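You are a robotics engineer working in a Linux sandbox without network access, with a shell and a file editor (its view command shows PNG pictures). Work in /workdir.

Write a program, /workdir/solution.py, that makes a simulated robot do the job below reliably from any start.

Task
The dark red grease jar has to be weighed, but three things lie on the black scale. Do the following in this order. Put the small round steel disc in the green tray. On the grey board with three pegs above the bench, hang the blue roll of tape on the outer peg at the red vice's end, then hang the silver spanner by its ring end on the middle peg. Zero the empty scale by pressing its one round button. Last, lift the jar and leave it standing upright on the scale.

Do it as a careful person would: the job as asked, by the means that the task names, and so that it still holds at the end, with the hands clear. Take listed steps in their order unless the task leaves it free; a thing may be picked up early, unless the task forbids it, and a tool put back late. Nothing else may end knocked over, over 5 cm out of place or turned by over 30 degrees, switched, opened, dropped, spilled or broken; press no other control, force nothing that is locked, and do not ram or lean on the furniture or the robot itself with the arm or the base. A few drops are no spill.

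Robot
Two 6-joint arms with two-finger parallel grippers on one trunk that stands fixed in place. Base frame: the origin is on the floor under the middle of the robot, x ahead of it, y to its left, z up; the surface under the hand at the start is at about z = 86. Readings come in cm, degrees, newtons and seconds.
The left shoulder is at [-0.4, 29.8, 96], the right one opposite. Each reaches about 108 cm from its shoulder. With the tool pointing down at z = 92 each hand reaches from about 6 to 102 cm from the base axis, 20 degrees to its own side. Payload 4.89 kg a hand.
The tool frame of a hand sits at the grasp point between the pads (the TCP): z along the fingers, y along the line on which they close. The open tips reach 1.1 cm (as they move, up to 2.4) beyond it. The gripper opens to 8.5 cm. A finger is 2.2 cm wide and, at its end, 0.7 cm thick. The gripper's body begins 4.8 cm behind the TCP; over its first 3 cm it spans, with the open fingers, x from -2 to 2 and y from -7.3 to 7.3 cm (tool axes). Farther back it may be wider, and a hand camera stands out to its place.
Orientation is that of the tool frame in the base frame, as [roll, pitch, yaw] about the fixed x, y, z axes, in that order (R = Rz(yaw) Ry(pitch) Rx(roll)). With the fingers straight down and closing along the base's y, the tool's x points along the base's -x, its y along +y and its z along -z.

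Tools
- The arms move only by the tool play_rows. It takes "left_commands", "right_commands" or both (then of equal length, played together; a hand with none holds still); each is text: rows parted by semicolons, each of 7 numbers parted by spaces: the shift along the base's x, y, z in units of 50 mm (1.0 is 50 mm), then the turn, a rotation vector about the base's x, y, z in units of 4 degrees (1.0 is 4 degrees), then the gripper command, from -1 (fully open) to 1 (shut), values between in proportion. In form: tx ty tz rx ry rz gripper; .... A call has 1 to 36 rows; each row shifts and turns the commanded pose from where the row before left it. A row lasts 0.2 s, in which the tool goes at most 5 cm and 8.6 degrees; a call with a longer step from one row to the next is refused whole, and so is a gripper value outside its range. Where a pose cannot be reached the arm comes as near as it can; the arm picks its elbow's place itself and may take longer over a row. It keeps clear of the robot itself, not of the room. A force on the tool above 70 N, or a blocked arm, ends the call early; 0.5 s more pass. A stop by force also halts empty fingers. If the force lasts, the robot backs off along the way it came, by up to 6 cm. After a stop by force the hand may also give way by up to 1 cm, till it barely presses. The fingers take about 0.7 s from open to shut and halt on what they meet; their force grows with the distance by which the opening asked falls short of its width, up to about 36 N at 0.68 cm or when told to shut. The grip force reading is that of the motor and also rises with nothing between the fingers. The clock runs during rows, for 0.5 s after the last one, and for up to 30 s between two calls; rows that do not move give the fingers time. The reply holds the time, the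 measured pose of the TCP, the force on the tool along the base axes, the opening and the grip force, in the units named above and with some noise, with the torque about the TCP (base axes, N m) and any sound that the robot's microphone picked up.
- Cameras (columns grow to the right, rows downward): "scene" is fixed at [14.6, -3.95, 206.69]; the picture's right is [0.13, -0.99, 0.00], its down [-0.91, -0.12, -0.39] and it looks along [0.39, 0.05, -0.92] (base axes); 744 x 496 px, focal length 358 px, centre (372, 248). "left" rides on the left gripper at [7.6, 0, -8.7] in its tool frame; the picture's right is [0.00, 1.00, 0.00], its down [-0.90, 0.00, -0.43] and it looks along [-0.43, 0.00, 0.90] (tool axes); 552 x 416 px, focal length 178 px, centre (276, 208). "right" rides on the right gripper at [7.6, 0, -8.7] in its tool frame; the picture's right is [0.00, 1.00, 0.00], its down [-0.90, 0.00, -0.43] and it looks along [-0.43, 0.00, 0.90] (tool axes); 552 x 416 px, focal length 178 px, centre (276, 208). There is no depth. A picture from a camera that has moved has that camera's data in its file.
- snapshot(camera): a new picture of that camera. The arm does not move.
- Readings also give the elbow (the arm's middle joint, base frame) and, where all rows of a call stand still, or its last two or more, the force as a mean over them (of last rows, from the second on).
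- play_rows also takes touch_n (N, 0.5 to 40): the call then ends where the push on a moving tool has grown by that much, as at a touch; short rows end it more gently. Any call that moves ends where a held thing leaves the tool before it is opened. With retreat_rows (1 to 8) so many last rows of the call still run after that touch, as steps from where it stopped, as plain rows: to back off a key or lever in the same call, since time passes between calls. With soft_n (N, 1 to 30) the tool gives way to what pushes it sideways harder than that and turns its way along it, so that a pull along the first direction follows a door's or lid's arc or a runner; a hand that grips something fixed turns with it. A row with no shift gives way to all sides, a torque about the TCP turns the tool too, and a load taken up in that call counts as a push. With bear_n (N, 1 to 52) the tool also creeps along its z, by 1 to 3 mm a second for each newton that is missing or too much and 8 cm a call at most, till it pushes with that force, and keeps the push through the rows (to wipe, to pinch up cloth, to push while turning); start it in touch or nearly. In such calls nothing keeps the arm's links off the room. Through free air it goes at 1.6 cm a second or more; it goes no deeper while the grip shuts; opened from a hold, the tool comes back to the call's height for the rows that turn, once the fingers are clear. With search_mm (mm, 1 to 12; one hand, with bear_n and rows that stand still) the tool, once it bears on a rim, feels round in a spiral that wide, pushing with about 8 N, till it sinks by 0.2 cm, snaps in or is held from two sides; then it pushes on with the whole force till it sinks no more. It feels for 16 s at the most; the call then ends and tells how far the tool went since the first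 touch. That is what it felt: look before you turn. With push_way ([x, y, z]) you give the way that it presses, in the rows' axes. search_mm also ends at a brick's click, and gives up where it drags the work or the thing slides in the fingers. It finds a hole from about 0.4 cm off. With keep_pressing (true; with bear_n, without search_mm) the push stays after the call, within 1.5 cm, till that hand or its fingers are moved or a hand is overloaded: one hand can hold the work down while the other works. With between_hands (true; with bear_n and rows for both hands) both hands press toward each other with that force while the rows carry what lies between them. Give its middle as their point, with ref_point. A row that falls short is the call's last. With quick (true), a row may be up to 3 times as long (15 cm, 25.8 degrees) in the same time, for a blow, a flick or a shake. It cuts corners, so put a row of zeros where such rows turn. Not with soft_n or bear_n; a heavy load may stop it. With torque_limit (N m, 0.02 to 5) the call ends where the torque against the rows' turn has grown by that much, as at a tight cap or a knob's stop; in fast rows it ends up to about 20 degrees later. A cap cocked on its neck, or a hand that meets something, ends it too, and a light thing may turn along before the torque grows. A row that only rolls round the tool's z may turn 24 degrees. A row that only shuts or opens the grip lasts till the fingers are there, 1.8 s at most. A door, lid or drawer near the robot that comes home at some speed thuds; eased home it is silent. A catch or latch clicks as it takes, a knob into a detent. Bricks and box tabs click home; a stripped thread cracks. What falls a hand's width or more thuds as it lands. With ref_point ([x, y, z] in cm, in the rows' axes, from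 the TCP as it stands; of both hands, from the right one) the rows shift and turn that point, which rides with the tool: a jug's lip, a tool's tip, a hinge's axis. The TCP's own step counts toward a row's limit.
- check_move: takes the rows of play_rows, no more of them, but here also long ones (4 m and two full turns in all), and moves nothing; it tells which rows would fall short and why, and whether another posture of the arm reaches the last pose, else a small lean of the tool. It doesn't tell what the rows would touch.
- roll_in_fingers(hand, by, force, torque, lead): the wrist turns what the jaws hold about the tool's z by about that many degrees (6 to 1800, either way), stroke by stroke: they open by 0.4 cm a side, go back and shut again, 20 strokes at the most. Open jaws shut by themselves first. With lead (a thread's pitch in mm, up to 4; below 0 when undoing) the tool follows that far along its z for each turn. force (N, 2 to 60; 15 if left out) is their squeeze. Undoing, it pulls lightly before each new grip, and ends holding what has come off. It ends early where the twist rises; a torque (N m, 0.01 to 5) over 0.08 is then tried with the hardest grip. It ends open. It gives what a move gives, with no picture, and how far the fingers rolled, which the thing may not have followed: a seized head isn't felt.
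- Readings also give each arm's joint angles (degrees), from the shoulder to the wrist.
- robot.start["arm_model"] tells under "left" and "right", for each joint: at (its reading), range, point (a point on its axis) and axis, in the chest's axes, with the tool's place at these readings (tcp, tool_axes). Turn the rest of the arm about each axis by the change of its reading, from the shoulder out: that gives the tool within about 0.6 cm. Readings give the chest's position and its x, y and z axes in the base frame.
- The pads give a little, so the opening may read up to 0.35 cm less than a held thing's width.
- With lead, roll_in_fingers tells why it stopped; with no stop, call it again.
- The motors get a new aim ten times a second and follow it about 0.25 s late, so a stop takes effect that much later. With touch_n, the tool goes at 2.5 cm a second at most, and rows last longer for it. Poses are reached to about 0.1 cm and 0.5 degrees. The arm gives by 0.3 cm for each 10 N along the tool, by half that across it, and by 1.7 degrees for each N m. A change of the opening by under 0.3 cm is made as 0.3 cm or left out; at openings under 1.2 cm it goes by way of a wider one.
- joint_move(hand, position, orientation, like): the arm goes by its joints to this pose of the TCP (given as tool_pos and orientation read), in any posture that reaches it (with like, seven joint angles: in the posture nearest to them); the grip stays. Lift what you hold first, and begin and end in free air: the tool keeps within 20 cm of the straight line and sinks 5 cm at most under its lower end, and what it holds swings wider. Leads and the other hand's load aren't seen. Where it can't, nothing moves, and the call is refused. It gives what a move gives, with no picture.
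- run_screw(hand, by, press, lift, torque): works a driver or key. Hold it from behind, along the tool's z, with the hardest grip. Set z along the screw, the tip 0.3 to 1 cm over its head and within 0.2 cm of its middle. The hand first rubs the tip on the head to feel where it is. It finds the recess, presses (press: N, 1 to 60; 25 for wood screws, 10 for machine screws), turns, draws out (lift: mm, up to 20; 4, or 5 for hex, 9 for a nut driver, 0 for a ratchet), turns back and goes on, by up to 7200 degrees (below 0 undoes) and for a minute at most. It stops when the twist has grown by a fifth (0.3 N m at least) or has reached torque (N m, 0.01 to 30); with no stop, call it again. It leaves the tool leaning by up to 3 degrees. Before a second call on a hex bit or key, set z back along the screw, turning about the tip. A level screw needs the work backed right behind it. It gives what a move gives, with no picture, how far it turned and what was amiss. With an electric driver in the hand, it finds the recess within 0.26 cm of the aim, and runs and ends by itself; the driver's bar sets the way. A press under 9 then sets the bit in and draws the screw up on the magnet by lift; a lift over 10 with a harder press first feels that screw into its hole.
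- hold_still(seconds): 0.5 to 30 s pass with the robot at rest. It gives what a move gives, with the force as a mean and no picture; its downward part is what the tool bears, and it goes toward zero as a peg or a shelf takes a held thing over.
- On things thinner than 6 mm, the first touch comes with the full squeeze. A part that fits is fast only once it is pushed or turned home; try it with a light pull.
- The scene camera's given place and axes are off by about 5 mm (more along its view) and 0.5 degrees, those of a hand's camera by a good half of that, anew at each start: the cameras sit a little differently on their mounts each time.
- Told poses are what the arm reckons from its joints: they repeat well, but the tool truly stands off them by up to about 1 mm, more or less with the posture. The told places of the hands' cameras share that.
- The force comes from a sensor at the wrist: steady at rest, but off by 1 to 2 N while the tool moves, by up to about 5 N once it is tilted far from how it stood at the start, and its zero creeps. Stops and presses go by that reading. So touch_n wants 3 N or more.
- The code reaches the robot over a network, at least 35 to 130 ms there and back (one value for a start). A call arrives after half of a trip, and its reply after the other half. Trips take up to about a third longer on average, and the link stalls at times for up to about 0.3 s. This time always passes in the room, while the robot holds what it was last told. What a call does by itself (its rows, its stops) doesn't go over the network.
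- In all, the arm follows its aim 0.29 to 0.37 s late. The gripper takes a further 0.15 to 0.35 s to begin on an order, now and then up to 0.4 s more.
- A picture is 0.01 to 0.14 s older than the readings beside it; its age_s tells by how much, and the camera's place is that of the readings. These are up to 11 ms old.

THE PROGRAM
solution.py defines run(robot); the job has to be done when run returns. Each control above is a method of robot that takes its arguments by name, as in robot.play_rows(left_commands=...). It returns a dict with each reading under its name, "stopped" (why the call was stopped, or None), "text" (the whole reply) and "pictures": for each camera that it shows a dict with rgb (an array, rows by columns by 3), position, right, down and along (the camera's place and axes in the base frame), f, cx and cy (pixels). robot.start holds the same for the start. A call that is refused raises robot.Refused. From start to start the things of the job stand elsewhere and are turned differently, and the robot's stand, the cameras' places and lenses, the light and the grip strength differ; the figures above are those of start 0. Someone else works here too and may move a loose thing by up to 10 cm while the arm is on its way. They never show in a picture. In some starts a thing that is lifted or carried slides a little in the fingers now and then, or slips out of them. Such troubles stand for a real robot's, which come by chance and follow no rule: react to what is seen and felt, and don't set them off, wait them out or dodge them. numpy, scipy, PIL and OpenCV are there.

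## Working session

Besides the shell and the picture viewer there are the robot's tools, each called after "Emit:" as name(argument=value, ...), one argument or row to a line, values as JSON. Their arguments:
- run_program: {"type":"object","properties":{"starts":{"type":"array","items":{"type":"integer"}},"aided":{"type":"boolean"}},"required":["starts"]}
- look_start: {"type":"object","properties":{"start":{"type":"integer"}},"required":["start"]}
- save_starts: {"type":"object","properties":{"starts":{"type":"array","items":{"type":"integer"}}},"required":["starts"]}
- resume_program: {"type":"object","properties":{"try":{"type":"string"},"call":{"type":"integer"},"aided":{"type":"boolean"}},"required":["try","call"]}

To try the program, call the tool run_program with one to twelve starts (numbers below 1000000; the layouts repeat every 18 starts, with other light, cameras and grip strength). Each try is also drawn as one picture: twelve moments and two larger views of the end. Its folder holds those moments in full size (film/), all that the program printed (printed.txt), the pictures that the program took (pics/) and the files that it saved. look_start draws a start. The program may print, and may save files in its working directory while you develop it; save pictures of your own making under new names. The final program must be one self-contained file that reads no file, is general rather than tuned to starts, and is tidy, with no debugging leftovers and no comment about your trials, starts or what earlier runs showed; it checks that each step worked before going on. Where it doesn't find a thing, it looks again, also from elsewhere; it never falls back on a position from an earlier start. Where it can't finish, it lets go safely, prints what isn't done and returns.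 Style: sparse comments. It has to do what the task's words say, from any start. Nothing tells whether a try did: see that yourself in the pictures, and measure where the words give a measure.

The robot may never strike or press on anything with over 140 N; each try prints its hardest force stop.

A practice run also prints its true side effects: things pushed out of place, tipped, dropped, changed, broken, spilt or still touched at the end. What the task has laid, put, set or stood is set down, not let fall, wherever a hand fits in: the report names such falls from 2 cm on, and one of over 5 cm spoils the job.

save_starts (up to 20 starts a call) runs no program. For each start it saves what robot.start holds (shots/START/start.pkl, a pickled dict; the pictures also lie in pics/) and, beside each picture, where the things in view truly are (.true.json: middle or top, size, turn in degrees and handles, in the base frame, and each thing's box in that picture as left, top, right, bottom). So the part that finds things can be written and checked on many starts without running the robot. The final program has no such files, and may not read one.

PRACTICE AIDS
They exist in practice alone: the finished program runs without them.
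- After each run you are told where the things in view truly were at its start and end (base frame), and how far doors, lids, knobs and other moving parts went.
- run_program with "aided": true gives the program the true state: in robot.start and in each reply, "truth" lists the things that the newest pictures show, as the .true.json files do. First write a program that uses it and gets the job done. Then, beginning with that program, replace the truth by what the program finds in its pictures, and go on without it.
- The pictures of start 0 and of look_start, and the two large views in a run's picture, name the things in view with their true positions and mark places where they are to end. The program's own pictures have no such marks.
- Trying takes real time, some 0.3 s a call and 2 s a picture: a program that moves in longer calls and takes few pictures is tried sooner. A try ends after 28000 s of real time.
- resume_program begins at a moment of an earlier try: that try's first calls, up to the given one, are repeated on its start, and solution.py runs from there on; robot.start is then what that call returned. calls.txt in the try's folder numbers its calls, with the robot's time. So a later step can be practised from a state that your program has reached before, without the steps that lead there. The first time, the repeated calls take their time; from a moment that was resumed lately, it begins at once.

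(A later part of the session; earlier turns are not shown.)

```bash
cd /workdir; cat dev/p2_job.py
```

```text
# ---------------------------------------------------------------- the arms

class Setback(Exception):
    """Something went wrong that another try may put right."""


class Slip(Setback):
    """The held thing has left the fingers."""


class Failure(Exception):
    """The job cannot be finished."""


def wrap(degrees):
    return (degrees + 180) % 360 - 180


def tool_axes(spin, lift):
    """Pointing down with the camera toward the robot, then spun about the vertical, then raised to point ahead."""
    return Rotation.from_euler('zy', [spin, -lift], degrees=True).as_matrix() @ np.diag([-1.0, 1.0, -1.0])


def tips(opening):
    """The point between the fingertips in the tool's axes; they swing forward as they shut."""
    return UP * (np.sqrt(5.715 ** 2 - (opening / 2 - 0.5) ** 2) - 3.3)


WIDE_OPEN = 8.5
CAMERA = np.array([7.6, 0.0, -8.7])


class Arm:
    def __init__(self, robot, side):
        self.robot, self.side = robot, side
        self.mat = mat_colour(robot.start['pictures'][side])
        self.foot = 6 + (42j if side == 'left' else -42j)
        self.asked, self.load = WIDE_OPEN, None
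        self.read(robot.start)

    def read(self, reply):
        def reading(name):
            return np.array(reply[f'{self.side}_{name}'], float)

        self.position, self.force, self.opening = reading('tool_pos'), reading('ft_force'), float(reading('opening'))
        self.axes = Rotation.from_euler('xyz', reading('orientation'), degrees=True).as_matrix()
        self.bearing, *_, roll = reading('joint angles')
        self.lift = np.degrees(np.arctan2(self.axes[0, 2], -self.axes[2, 2]))
        level = Rotation.from_euler('y', self.lift, degrees=True).apply(-self.axes[:, 0])
        self.spin = self.bearing - roll + wrap(np.angle(flat(level), deg=True) - self.bearing + roll)
        if self.load and ('left the tool' in (reply.get('stopped') or '') or self.opening < self.load.width - 0.7):
            raise Slip(f'the {self.load.name} slipped out of the fingers')

    def point(self, at):
        return self.position + self.axes @ at

    def play(self, rows, **options):
        grip = 1 - 2 * self.asked / WIDE_OPEN
        text = ';'.join(' '.join(f'{value:.5f}' for value in (*row, grip)) for row in rows)
        reply = self.robot.play_rows(**{f'{self.side}_commands': text}, **options)
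        self.read(reply)
        return reply['stopped']

    def move(self, place, spin=None, lift=None, at=np.zeros(3), step=4.0, touch=None):
        """Takes the tool's point `at` straight to a place. Tells whether a touch of so many newtons ended it."""
        start = np.r_[self.point(at), self.spin, self.lift]
        goal = np.r_[place, self.spin if spin is None else spin, self.lift if lift is None else lift]
        way, angle = np.linalg.norm((goal - start)[:3]), np.linalg.norm((goal - start)[3:])
        count = 1 + int(max(way / step, angle / 7, (way + np.radians(angle) * np.linalg.norm(at)) / 4.2))
        poses = np.linspace(start, goal, count + 1)[1:]
        for first in range(0, count, 36):
            rows, position, axes = [], self.position, self.axes
            for pose in poses[first:first + 36]:
                next_axes = tool_axes(*pose[3:])
                shift = pose[:3] - next_axes @ at - position
                twist = Rotation.from_matrix(next_axes @ axes.T).as_rotvec(degrees=True)
                shift *= min(1, 4.9 / (np.linalg.norm(shift) + 1e-9))
                twist *= min(1, 8.4 / (np.linalg.norm(twist) + 1e-9))
                rows.append(np.r_[shift / 5, twist / 4])
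                position, axes = position + shift, Rotation.from_rotvec(twist, degrees=True).as_matrix() @ axes
            stopped = self.play(rows, **({'touch_n': touch} if touch else {}))
            if stopped and not touch:
                raise Setback(f'the {self.side} arm was stopped on its way')
            if stopped:
                break
        if np.abs(goal[3:] - [self.spin, self.lift]).max() < 1.5:
            self.spin, self.lift = goal[3:]
        return bool(stopped)

    def shift(self, by, **options):
        return self.move(self.position + by, **options)

    def lower(self, least, most, force=3.0, step=0.1):
        """Sinks gently till it touches. Tells whether that was after a way between the two given."""
        top = self.position
        for _ in range(2):
            if not self.move(top - most * UP, step=step, touch=force):
                return False
            if top[2] - self.position[2] >= least:
                return True
        return False

    def set_opening(self, width):
        self.load = None
        if width != self.asked:
            self.asked = width
            self.play([np.zeros(6)])

    def rest(self, seconds):
        self.read(self.robot.hold_still(seconds=seconds))

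    def view(self, picture=None):
        picture = picture or self.robot.snapshot(camera=self.side)['pictures'][self.side]
        half, tip = self.opening / 2, tips(self.opening)[2]
        pad = 1.4, [(half - 0.3, tip + 0.3), (half + 1.1, tip + 0.3), (half - 0.3, tip - 3.8), (half + 2.2, tip - 3.8)]
        links = 1.9, [(half - 0.4, tip - 3.9), (half + 2.4, tip - 3.9), (7, -6.5), (1, -5.5), (5, -9)]
        palm = 2.5, [(-4, -5.5), (4, -5.5), (-4, -9), (4, -9)]
        bodies = [np.array([(x, side * y, z) for x in (-depth, depth) for y, z in corners])
                  for depth, corners in (pad, links, palm) for side in (1, -1)]
        return View(picture, self.mat, [self.position + body @ self.axes.T for body in bodies])

    def parts(self, opening):
        """The hand and its load as rows of x, y, z in the tool's axes, a radius, and the reach below that point."""
        half, tip = opening / 2, tips(opening)[2]
        parts = [(0, 0, -9, 4.2, 4.2), (0, 0, -15, 4.5, 4.5), (0, 0, -24, 7, 7), (8.2, 0, -9.5, 2, 2), (-4.5, 0, -9.5, 1.5, 1.5)]
        for side in (1, -1):
            parts += [(x, side * (half + 0.4), tip, 0.45, 0) for x in (-0.7, 0, 0.7)]
            parts += [(0, side * (half + 1.2), tip - 4.5, 1.6, 1.6), (0, side * 5.3, -6.3, 2, 1.5)]
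        if self.load:
            parts.append((0, 0, tip, self.load.radius, self.load.grip_height))
        return np.array(parts)

    def spare_reach(self, position, axes):
        wrist = position - 24.2 * axes[:, 2]
        out = np.sqrt(max(abs(flat(wrist) - self.foot) ** 2 - 13.4 ** 2, 0))
        return 80.5 - np.hypot(out - 10 * abs(axes[2, 2]), wrist[2] - 96)

    def park(self):
        self.shift(UP * max(0, BENCH + 32 - self.position[2]))
        self.move(xyz(self.foot + 24, BENCH + 49), 0, 0)


# ---------------------------------------------------------------- the things

class Thing:
    def __init__(self, name, shape, pixel, yaws, score, height, radius, width=0.0, opening=0.0, grip_height=0.0, grip_at=0.0):
        self.name, self.shape, self.pixel, self.yaws, self.score = name, shape, pixel, yaws, score
        self.height, self.radius = height, radius
        self.width, self.opening, self.grip_height, self.grip_at = width, opening, grip_height, grip_at


SCALE = Thing('scale', SCALE_SHAPE, 0.22, range(-180, 180, 6), 0.54, PAN_HEIGHT, 13.5)
TRAY = Thing('tray', TRAY_SHAPE, 0.25, range(0, 180, 8), 0.58, TRAY_RIM, 7.4)
JAR = Thing('jar', JAR_SHAPE, 0.16, (0,), 0.52, JAR_HEIGHT, 5.0, width=4.0, opening=7.0, grip_height=13.6)
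DISC = Thing('disc', DISC_SHAPE, 0.13, (0,), 0.72, 1.0, 1.6, width=3.17, opening=4.8, grip_height=0.1)
TAPE = Thing('tape', TAPE_SHAPE, 0.13, (0,), 0.6, 1.9, 3.1, width=6.05, opening=7.8, grip_height=0.15)
SPANNER = Thing('spanner', SPANNER_SHAPE, 0.14, range(-180, 180, 3), 0.55, 0.9, 9.5, width=1.32, opening=3.2,
                grip_at=RING_AT - SPANNER_HOOP.lever)

# The way of a hoop's middle from the peg's tip, with the hoop's lift; and how far it then sinks onto the peg.
Hanging = namedtuple('Hanging', 'hoop route sink below release yaws score')
HANGING = {
    TAPE: Hanging(TAPE_HOOP, np.array([(-2.2, 0, -0.45, 82), (3.6, 0, -0.45, 84)]), (0.9, 2.9), 1.4, WIDE_OPEN, (0,), 0.35),
    SPANNER: Hanging(SPANNER_HOOP, np.array([(*(-1.7 * PEG_SLOPE), 55), (*(0.8 * PEG_SLOPE), 55), (1.35, 0, -0.9, 72),
                                             (2.1, 0, -0.95, 82), (3.9, 0, -0.95, 84)]),
                     (-0.3, 1.2), 7.9, 3.5, range(-15, 16, 3), 0.33)}
BOARD_SPIN = 173
BOARD_AXES = np.array([[0.0, 0.0, -1.0], [0.0, 1.0, 0.0], [1.0, 0.0, 0.0]])
STANCES = [(spin, 0) for spin in range(-90, 91, 10)] + [(0, 25), (0, 38)]
WORKSPACE = grid(60, 52, 1.0)
TRIES = 7


def inside(spot, size, places, margin=0.0):
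    local = (places - spot.place) / turn(spot.yaw)
    return (abs(local.real) < size[0] / 2 + margin) & (abs(local.imag) < size[1] / 2 + margin)


def bumps(thing, spot):
    """A thing as upright cylinders: rows of x, y, radius and top."""
    if thing is SCALE:
        pieces = [(box(*PAN_SIZE, corner=1)[0][::3], 0.4, PAN_HEIGHT), (grid(0, 6, 6).ravel(), 2, PAN_HEIGHT),
                  (BUTTON_AT, 0.8, PAN_HEIGHT + 0.25)]
    elif thing is TRAY:
        pieces = [(box(*TRAY_SIZE)[0][::2], 0.25, TRAY_RIM)]
    elif thing is JAR:
        pieces = [(0j, 5.3, 11.5), (0j, 3.6, 13.5), (0j, 2.3, JAR_HEIGHT)]
    elif thing is SPANNER:
        pieces = [(np.arange(-8.0, 8.1), 1.1, thing.height)]
    else:
        pieces = [(0j, thing.radius, thing.height)]
    return np.array([(place.real, place.imag, radius, spot.base + top) for places, radius, top in pieces
                     for place in np.atleast_1d(spot.place + places * turn(spot.yaw))])


def gaps(parts, position, axes, columns):
    """The level and the upright gap between each part of a hand and each cylinder."""
    centres = position + parts[:, :3] @ axes.T
    level = abs(flat(centres)[:, None] - flat(columns)) - parts[:, 3:4] - columns[:, 2]
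    return level, (centres[:, 2] - parts[:, 4])[:, None] - columns[:, 3]


# ---------------------------------------------------------------- the job

class Job:
    def __init__(self, robot):
        self.robot = robot
        self.left, self.right = Arm(robot, 'left'), Arm(robot, 'right')
        self.scene_mat = mat_colour(robot.start['pictures']['scene'])
        self.heights = np.zeros(WORKSPACE.shape)
        self.where, self.pegs, self.front = {}, {}, np.inf
        self.setbacks = 0

    # ------------------------------------------------------------ knowing the room

    def survey(self):
        pictures = self.robot.start['pictures']
        views = [View(pictures['scene'], self.scene_mat)] + [arm.view(pictures[arm.side]) for arm in self.arms]
        guesses = {thing: match(views, thing.shape, 58, 52, BENCH, 0.4, thing.yaws) for thing in (SCALE, TRAY, JAR)}
        self.left.park()
        arm = self.right
        for x, y, z, lift in ((60, -24, 138, 60), (60, 4, 138, 60), (62, -18, 130, 80), (62, 16, 130, 80), (56, -6, 146, 70)):
            arm.move([x, y, z], BOARD_SPIN, lift)
            views.append(arm.view())
            score, pegs = find_pegs(views[-2:]) if len(views) > 4 else (0, None)
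            if score > 0.4:
                break
        else:
            raise Failure('the three pegs were not found')
        red = plan(views, 'red', xyz(WORKSPACE, BENCH + 5))
        vice = [(red * np.exp(-abs(WORKSPACE - flat(peg)) / 12)).sum() for peg in pegs[::2]]
        if max(vice) < 2 * min(vice) + 1:
            raise Failure('the red vice was not found')
        self.pegs = {SPANNER: self.measure_peg(pegs[1]), TAPE: self.measure_peg(pegs[2 * np.argmax(vice)])}
        self.front = min(peg[0] for peg in self.pegs.values())
        self.leave_board(arm)
        for y in (-24, 8):
            arm.move([self.front - 30, y, BENCH + 32], BOARD_SPIN, 25)
            views.append(arm.view())
        self.heights = carve(views, WORKSPACE)
        for thing, guess in guesses.items():
            self.note(thing, guess)

    @property
    def arms(self):
        return self.left, self.right

    def measure_peg(self, guess):
        """Seen with the hand turned as it will be for hanging, so that the camera's mounting error drops out."""
        arm, views = self.right, []
        for offset in ((-4, 6, 0), (-4, -6, 0), (-6, 4, 3), (-6, -4, -2)):
            arm.move(guess + offset, BOARD_SPIN, 55, at=np.array([SPANNER_HOOP.lever, 0, 2]))
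            arm.rest(0.5)
            views.append(arm.view())
            if len(views) > 1:
                score, peg = fit_outline(views, peg_outline, guess, 1.4)
                if score > 0.45:
                    return fit_outline(views, peg_outline, peg, 0.4)[1]
        raise Failure('a peg could not be made out from close by')

    def note(self, thing, spot):
        self.where[thing] = spot
        size = {SCALE: PAN_SIZE, TRAY: TRAY_SIZE, JAR: (10, 10)}.get(thing)
        if size and spot.score >= thing.score:
            self.heights[inside(spot, size, WORKSPACE, 2.5)] = 0

    def spot(self, thing, view, near, radius, yaws=None):
        def on_scale(places):
            return inside(self.where[SCALE], PAN_SIZE, places)

        surfaces = [(BENCH, None)] if thing in (SCALE, TRAY) else \
            [(BENCH + PAN_HEIGHT, on_scale), (BENCH, lambda places: ~on_scale(places))]
        return best(match([view], thing.shape, near, radius, base, thing.pixel, yaws or thing.yaws, allowed)
                    for base, allowed in surfaces)

    def still_there(self, thing, view, radius):
        """The thing where it was last seen, give or take the radius, or None."""
        last = self.where[thing]
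        yaws = [last.yaw + 3 * k for k in range(-2, 3)] if len(thing.yaws) > 1 else thing.yaws
        seen = match([view], thing.shape, last.place, radius + 0.5, last.base, thing.pixel, yaws)
        return seen if seen.score >= 0.85 * thing.score and abs(seen.place - last.place) <= radius else None

    def scene(self):
        return View(self.robot.snapshot(camera='scene')['pictures']['scene'], self.scene_mat)

    def glance(self, *views):
        """Keeps track of the jar and the tray, which stand in the hand's way."""
        for thing in (JAR, TRAY):
            seen = best(self.spot(thing, view, self.where[thing].place, 13) for view in views)
            if seen.score >= thing.score and abs(seen.place - self.where[thing].place) > 2.5:
                self.note(thing, seen)

    def search_places(self, thing):
        last = self.where.get(thing, self.where[SCALE]).place
        yield last
        hint = best(match([self.scene()], thing.shape, 58, 52, base, 0.3, thing.yaws) for base in (BENCH, BENCH + PAN_HEIGHT))
        if hint.score >= 0.8 * thing.score:
            yield hint.place
        stations = [x + 1j * y for x in np.linspace(28, self.front - 6, 5) for y in (-32, -12, 8, 28)]
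        yield from sorted(stations, key=lambda place: abs(place - last))

    def find(self, arm, thing):
        """Looks from straight above where the thing was, then farther and farther off."""
        distance = {SCALE: 32, JAR: 37}.get(thing, 26)
< truncated lines 308-332 >
..."
        columns, parts = self.columns(skip), arm.parts(opening)
        columns = columns[columns[:, 3] > place[2] - 0.05]

        def cost(option):
            axes = tool_axes(*option)
            position = place - axes @ tips(opening)
            room = np.maximum(*gaps(parts, position, axes, columns)).min(1, initial=1.5)
            return (((1.5 - room) ** 2).sum() + 1e3 * max(0, -self.spare(arm, position + 5 * UP, axes))
                    + 0.002 * abs(option[0]) + 0.6 * option[1])

        return min(options, key=cost)

    def rise_needed(self, arm, poses, at, skip):
        columns, parts, rise = self.columns((arm.load, *skip)), arm.parts(arm.opening), 0.0
        for *place, spin, lift in poses:
            axes = tool_axes(spin, lift)
            level, upright = gaps(parts, place - axes @ at, axes, columns)
            rise = max(rise, (1.3 - upright)[level < 1.3].max(initial=0))
        return rise

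    def leave_board(self, arm):
        arm.shift([min(0, self.front - 16 - arm.position[0]), 0, 0])

    def travel(self, arm, place, spin, lift, at, skip=()):
        """Up, across and down, no higher than what stands on the way asks for."""
        goal = np.r_[place, spin, lift]
        if arm.lift > 45:
            self.leave_board(arm)
            arm.move([min(place[0], self.front - 22), place[1], BENCH + 28 - (tool_axes(spin, lift) @ (tips(0) - at))[2]], spin, lift, at)
        start = np.r_[arm.point(at), arm.spin, arm.lift]
        poses = np.linspace(start, goal, 25)
        poses[:, 2] = max(start[2], goal[2])
        poses[:, 2] += self.rise_needed(arm, poses, at, skip)
        if poses[0, 2] > start[2] + 0.3:
            arm.move(poses[0, :3], at=at, step=2)
        arm.move(poses[-1, :3], spin, lift, at, step=2.5 if arm.load else 4)
        tight = self.rise_needed(arm, [goal], at, skip) > 1.3
        if poses[-1, 2] > goal[2] + 0.3 and arm.move(place, spin, lift, at, *((0.5, 8) if tight else (2.5,))):
            raise Setback('the hand met something on its way down')

    def look(self, arm, place, distance):
        at, target = CAMERA + distance * UP, xyz(place, BENCH)

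        def pose(spin, lift):
            return target + UP * self.rise_needed(arm, [(*target, spin, lift)], at, ())

        def shortfall(option):
            axes = tool_axes(*option)
            return max(0, -self.spare(arm, pose(*option) - axes @ at, axes))

        spin, lift = min([(0, 0), (0, 15), (0, 25), (0, 38)], key=shortfall)
        self.travel(arm, pose(spin, lift), spin, lift, at)
        return arm.view()

    # ------------------------------------------------------------ picking up and setting down

    def grip_point(self, thing):
        spot = self.where[thing]
        return xyz(spot.place + thing.grip_at * turn(spot.yaw), spot.base + thing.grip_height)

    def spanner_spin(self, arm):
        """With the ring under the camera, within the wrist's range."""
        return arm.bearing + np.clip(wrap(self.where[SPANNER].yaw + 180 - arm.bearing), -170, 170)

    def pick(self, arm, thing):
        self.glance(self.find(arm, thing), self.scene())
        options = [(self.spanner_spin(arm), lift) for lift in (0, 15, 25)] if thing is SPANNER else STANCES
        spin, lift = self.stance(arm, self.grip_point(thing), thing.opening, options, (thing,))
        arm.set_opening(thing.opening)
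        at, above, first = tips(thing.opening), thing.height - thing.grip_height + 1.0, self.where[thing]
        self.travel(arm, self.grip_point(thing) + (above + 3.5) * UP, spin, lift, at)
        for leeway, height in ((1.4, above), (0.6, 0.6 if thing is not JAR else 0)):
            seen = self.still_there(thing, arm.view(), leeway)
            if seen is None:
                raise Setback(f'the {thing.name} has moved')
            self.note(thing, seen)
            aim = xyz(first.place, first.base + thing.grip_height) if thing is JAR else self.grip_point(thing)
            if thing is SPANNER:
                spin += np.clip(wrap(seen.yaw + 180 - spin), -4, 4)
            if arm.move(aim + height * UP, spin, lift, at, step=0.3, touch=6):
                raise Setback(f'the hand met something over the {thing.name}')
        if thing is not JAR:
            if not arm.lower(-0.1 - 0.03 * lift, 1.6):
                raise Setback(f'the fingers did not find the surface beside the {thing.name}')
            arm.shift(UP * (thing.grip_height + (tips(thing.width) - at)[2]))
        arm.set_opening(0)
        if abs(arm.opening - thing.width) > 0.3:
            arm.set_opening(thing.opening)
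            raise Setback(f'the fingers missed the {thing.name}')
        arm.load = thing
        arm.shift(UP * (3.6 if thing is JAR else 3), step=1)

    def set_down(self, arm, place, surface):
        thing = arm.load
        if (arm.move(xyz(place, surface + thing.grip_height + 1.6), at=tips(thing.width), step=0.4, touch=8)
                or not arm.lower(0, 2.5, force=5 if thing is JAR else 3)):
            arm.shift(3 * UP, step=1)
            raise Setback(f'the {thing.name} did not come to rest where it should')
        self.where[thing] = Spot(0, place, self.where[thing].yaw, surface)
        arm.set_opening(thing.opening - 0.3)
        arm.shift(7 * UP, step=2)

    def put_back(self, arm):
        """Sets the held thing down where it came from."""
        thing, spot = arm.load, self.where[arm.load]
        place = self.grip_point(thing)
        options = [(wrap(spot.yaw + 180), 0)] if thing is SPANNER else STANCES
        self.travel(arm, place + 4 * UP, *self.stance(arm, place, thing.opening, options, (thing,)), tips(thing.width))
        self.set_down(arm, flat(place), spot.base)

    def recover(self, setback):
        """Leaves the hands empty and free."""
        for arm in self.arms:
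            if arm.load and not isinstance(setback, Slip):
                try:
                    self.put_back(arm)
                except Setback:
                    pass
            thing = arm.load
            if thing:
                self.where[thing] = Spot(0, flat(arm.point(tips(0))), 0, BENCH)
                arm.set_opening(thing.opening)
            if arm.lift < 45 and arm.position[2] < BENCH + 25:
                arm.shift(5 * UP, step=1.5)

    def persist(self, step):
        for self.setbacks in range(TRIES):
            try:
                return step()
            except Setback as setback:
                print(f'Trying again: {setback}.')
                self.recover(setback)
        raise Failure(f'it went wrong {TRIES} times')

    # ------------------------------------------------------------ the steps

    def store_disc(self):
        arm, floor = self.right, BENCH + TRAY_FLOOR
        if self.where[SCALE].score < SCALE.score or not self.setbacks:
            self.find(arm, SCALE)
        if self.setbacks > 3 and DISC in self.where and inside(self.where[TRAY], TRAY_SIZE, self.where[DISC].place):
            self.find(arm, DISC)
            if inside(self.where[TRAY], TRAY_SIZE, self.where[DISC].place, -1):
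                return
        self.pick(arm, DISC)
        for _ in range(3):
            place = xyz(self.where[TRAY].place, floor)
            self.travel(arm, place + 4.1 * UP, *self.stance(arm, place, DISC.opening, STANCES, (DISC,)), tips(DISC.width))
            tray = self.still_there(TRAY, arm.view(), 2.0)
            if tray:
                break
            self.find(arm, TRAY)
        else:
            raise Setback('the tray does not stay in place')
        self.note(TRAY, tray)
        self.set_down(arm, tray.place, floor)
        if not self.still_there(DISC, arm.view(), 3.0):
            self.find(arm, DISC)
            if not inside(self.where[TRAY], TRAY_SIZE, self.where[DISC].place, -1):
                raise Setback('the disc is not in the tray')

    def hang(self, thing):
        arm, peg, way = self.right, self.pegs[thing], HANGING[thing]
        self.pick(arm, thing)
        hold = Hold(0, tips(thing.width) + [way.hoop.lever, 0, thing.grip_height - thing.height / 2], 0)
        arm.shift(UP * max(0, BENCH + 27 - arm.position[2]), step=2.5)
        arm.move(peg + [-16, 0, 0], BOARD_SPIN, way.route[0, 3], hold.middle, step=3)
        try:
            for _ in range(4):
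                hold = self.aim(arm, way, peg, hold)
                if self.thread(arm, way, peg, hold):
                    break
            else:
                raise Setback(f'the {thing.name} would not go on its peg')
        except Slip as slip:
            print(f'At the peg {slip}.')
        arm.set_opening(way.release)
        arm.shift([-9, 0, 0], step=2)
        self.where[thing] = Spot(0, flat(peg) - 6, 0, BENCH)
        if not any(self.hangs(arm, thing, side) for side in (0, 5, -5)):
            raise Setback(f'the {thing.name} does not hang on its peg')
        del self.where[thing]

    def in_hand(self, arm):
        return arm.view().within(arm.position, arm.axes)

    def carry_hoop(self, arm, hold, pose, **options):
        return arm.move(pose[:3], BOARD_SPIN, min(pose[3] - hold.pivot, 86), hold.middle, **options)

    def aim(self, arm, way, peg, hold):
        """Measures the hoop against the bare board, then again right before the peg's tip."""
        start = np.r_[peg, 0] + way.route[0]
        self.carry_hoop(arm, hold, start + [-1.5, 5, 0, 0], step=2)
        hold = track_hoop(self.in_hand(arm), way.hoop, hold, 20, 1.2)
        for _ in range(4):
            if hold.score < 0.36 or abs(hold.pivot) > 26:
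                raise Setback('it sits badly in the fingers')
            self.carry_hoop(arm, hold, start, step=1.5)
            last, hold = hold, track_hoop(self.in_hand(arm), way.hoop, hold, 8, 0.6)
            if hold.score >= 0.36 and abs(flat(hold.middle - last.middle)) < 0.2:
                return hold
        raise Setback('it keeps sliding in the fingers')

    def thread(self, arm, way, peg, hold):
        """Follows the peg, yielding to what pushes sideways, and lets it take the weight; or backs out again."""
        def seated():
            return fit_hoop(self.in_hand(arm), way.hoop, hold.middle, hold.pivot, 0.3).score > 0.26

        route = np.r_[peg, 0] + way.route
        poses = np.vstack([np.linspace(a, b, 2 + int(np.linalg.norm((b - a)[:3]) / 0.7))[1:] for a, b in zip(route, route[1:])])
        self.carry_hoop(arm, hold, route[0])
        free, give, passed = arm.force, np.zeros(4), [route[0]]
        for pose in poses:
            passed.append(pose + give)
            stopped = self.carry_hoop(arm, hold, passed[-1], step=0.2, touch=12)
            push = arm.force - free
            if stopped or push[0] < -7:
                break
            if np.hypot(*push[1:]) > 2.5:
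                give[1:3] += np.clip(0.025 * push[1:], -0.2, 0.2)
        else:
            if seated() and arm.lower(*way.sink, step=0.08):
                return True
        for pose in passed[::-1]:
            self.carry_hoop(arm, hold, pose, step=0.4, touch=15)
        return False

    def hangs(self, arm, thing, side):
        peg, way = self.pegs[thing], HANGING[thing]
        if side:
            arm.move(peg + [-11, side, -5], BOARD_SPIN, 80)
        view = arm.view().within(peg + [0, 0, PEG_BEND[2]], BOARD_AXES)
        return any(match([view], thing.shape, -way.below, 2.5, -depth, 0.12, way.yaws).score > way.score for depth in (4.5, 3, 6))

    def shows_zero(self, view):
        width = text_width(view, self.where[SCALE])
        return width is not None and width < 3.4

    def zero_scale(self):
        arm, top = self.right, BENCH + PAN_HEIGHT
        view = self.find(arm, SCALE)
        self.glance(view, self.scene())
        scale = self.where[SCALE]
        if not self.shows_zero(view):
            for thing in (DISC, TAPE, SPANNER, JAR):
                seen = self.spot(thing, view, scale.place, 13)
                if seen.score >= thing.score and seen.base > BENCH:
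                    raise Failure(f'the {thing.name} is on the scale')
        place = scale.place + BUTTON_AT * turn(scale.yaw)
        arm.set_opening(0)
        self.travel(arm, xyz(place, top + 4), *self.stance(arm, xyz(place, top + 0.4), 0, STANCES), tips(0))
        button = match([arm.view()], BUTTON_SHAPE, place, 1.6, top, 0.08, (scale.yaw,))
        if button.score < 0.55:
            raise Setback('the button is not where it should be')
        if (arm.move(xyz(button.place, top + 1.0), at=tips(0), step=0.4, touch=6)
                or not arm.lower(0.6, 2.0, force=13, step=0.06)):
            raise Setback('the button was not felt')
        arm.shift(5 * UP, step=1)
        arm.rest(2.5)
        if not self.shows_zero(arm.view()):
            raise Setback('the scale does not show zero')

    def weigh_jar(self):
        def spare(arm):
            return min(arm.spare_reach(xyz(self.where[thing].place, BENCH + 24), tool_axes(0, 0)) for thing in (JAR, SCALE))

        self.glance(self.scene())
        arm, other = self.right, self.left
        if spare(self.right) < min(3, spare(self.left)):
            arm, other = other, arm
        if other.position[2] < BENCH + 45:
            other.park()
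        self.pick(arm, JAR)
        arm.rest(0.5)
        seen = self.spot(SCALE, arm.view(), self.where[SCALE].place, 12)
        if seen.score >= SCALE.score and abs(seen.place - self.where[SCALE].place) > 1.5:
            self.note(SCALE, seen)
        scale, top = self.where[SCALE], BENCH + PAN_HEIGHT
        place = scale.place + PAN_MIDDLE * turn(scale.yaw)
        stance = self.stance(arm, xyz(place, top + JAR.grip_height), JAR.width, [(arm.spin, 0), (0, 0)], (JAR, SCALE))
        self.travel(arm, xyz(place, top + JAR.grip_height + 1.8), *stance, tips(JAR.width))
        self.set_down(arm, place, top)
        view = self.find(arm, JAR)
        if abs(self.where[JAR].place - place) > 2.5 or self.shows_zero(view):
            raise Setback('the jar does not stand on the pan')

    def withdraw(self):
        for arm in self.arms:
            if arm.lift > 45:
                self.leave_board(arm)
            if arm.position[2] < BENCH + 45 or arm.lift > 45:
                arm.park()


def run(robot):
    job = Job(robot)
    steps = [('put the disc in the tray', job.store_disc),
             ('hang the tape on the outer peg', lambda: job.hang(TAPE)),
             ('hang the spanner on the middle peg', lambda: job.hang(SPANNER)),
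             ('zero the scale', job.zero_scale),
             ('stand the jar on the scale', job.weigh_jar)]
    try:
        job.survey()
        while steps:
            job.persist(steps[0][1])
            del steps[0]
    except (Failure, Setback, robot.Refused) as error:
        print(f'Giving up: {error}. Not done: {"; ".join(name for name, _ in steps)}.')
        with contextlib.suppress(Setback, robot.Refused):
            job.recover(error)
    with contextlib.suppress(Setback, robot.Refused):
        job.withdraw()
    if not steps:
        print('Done.')
```

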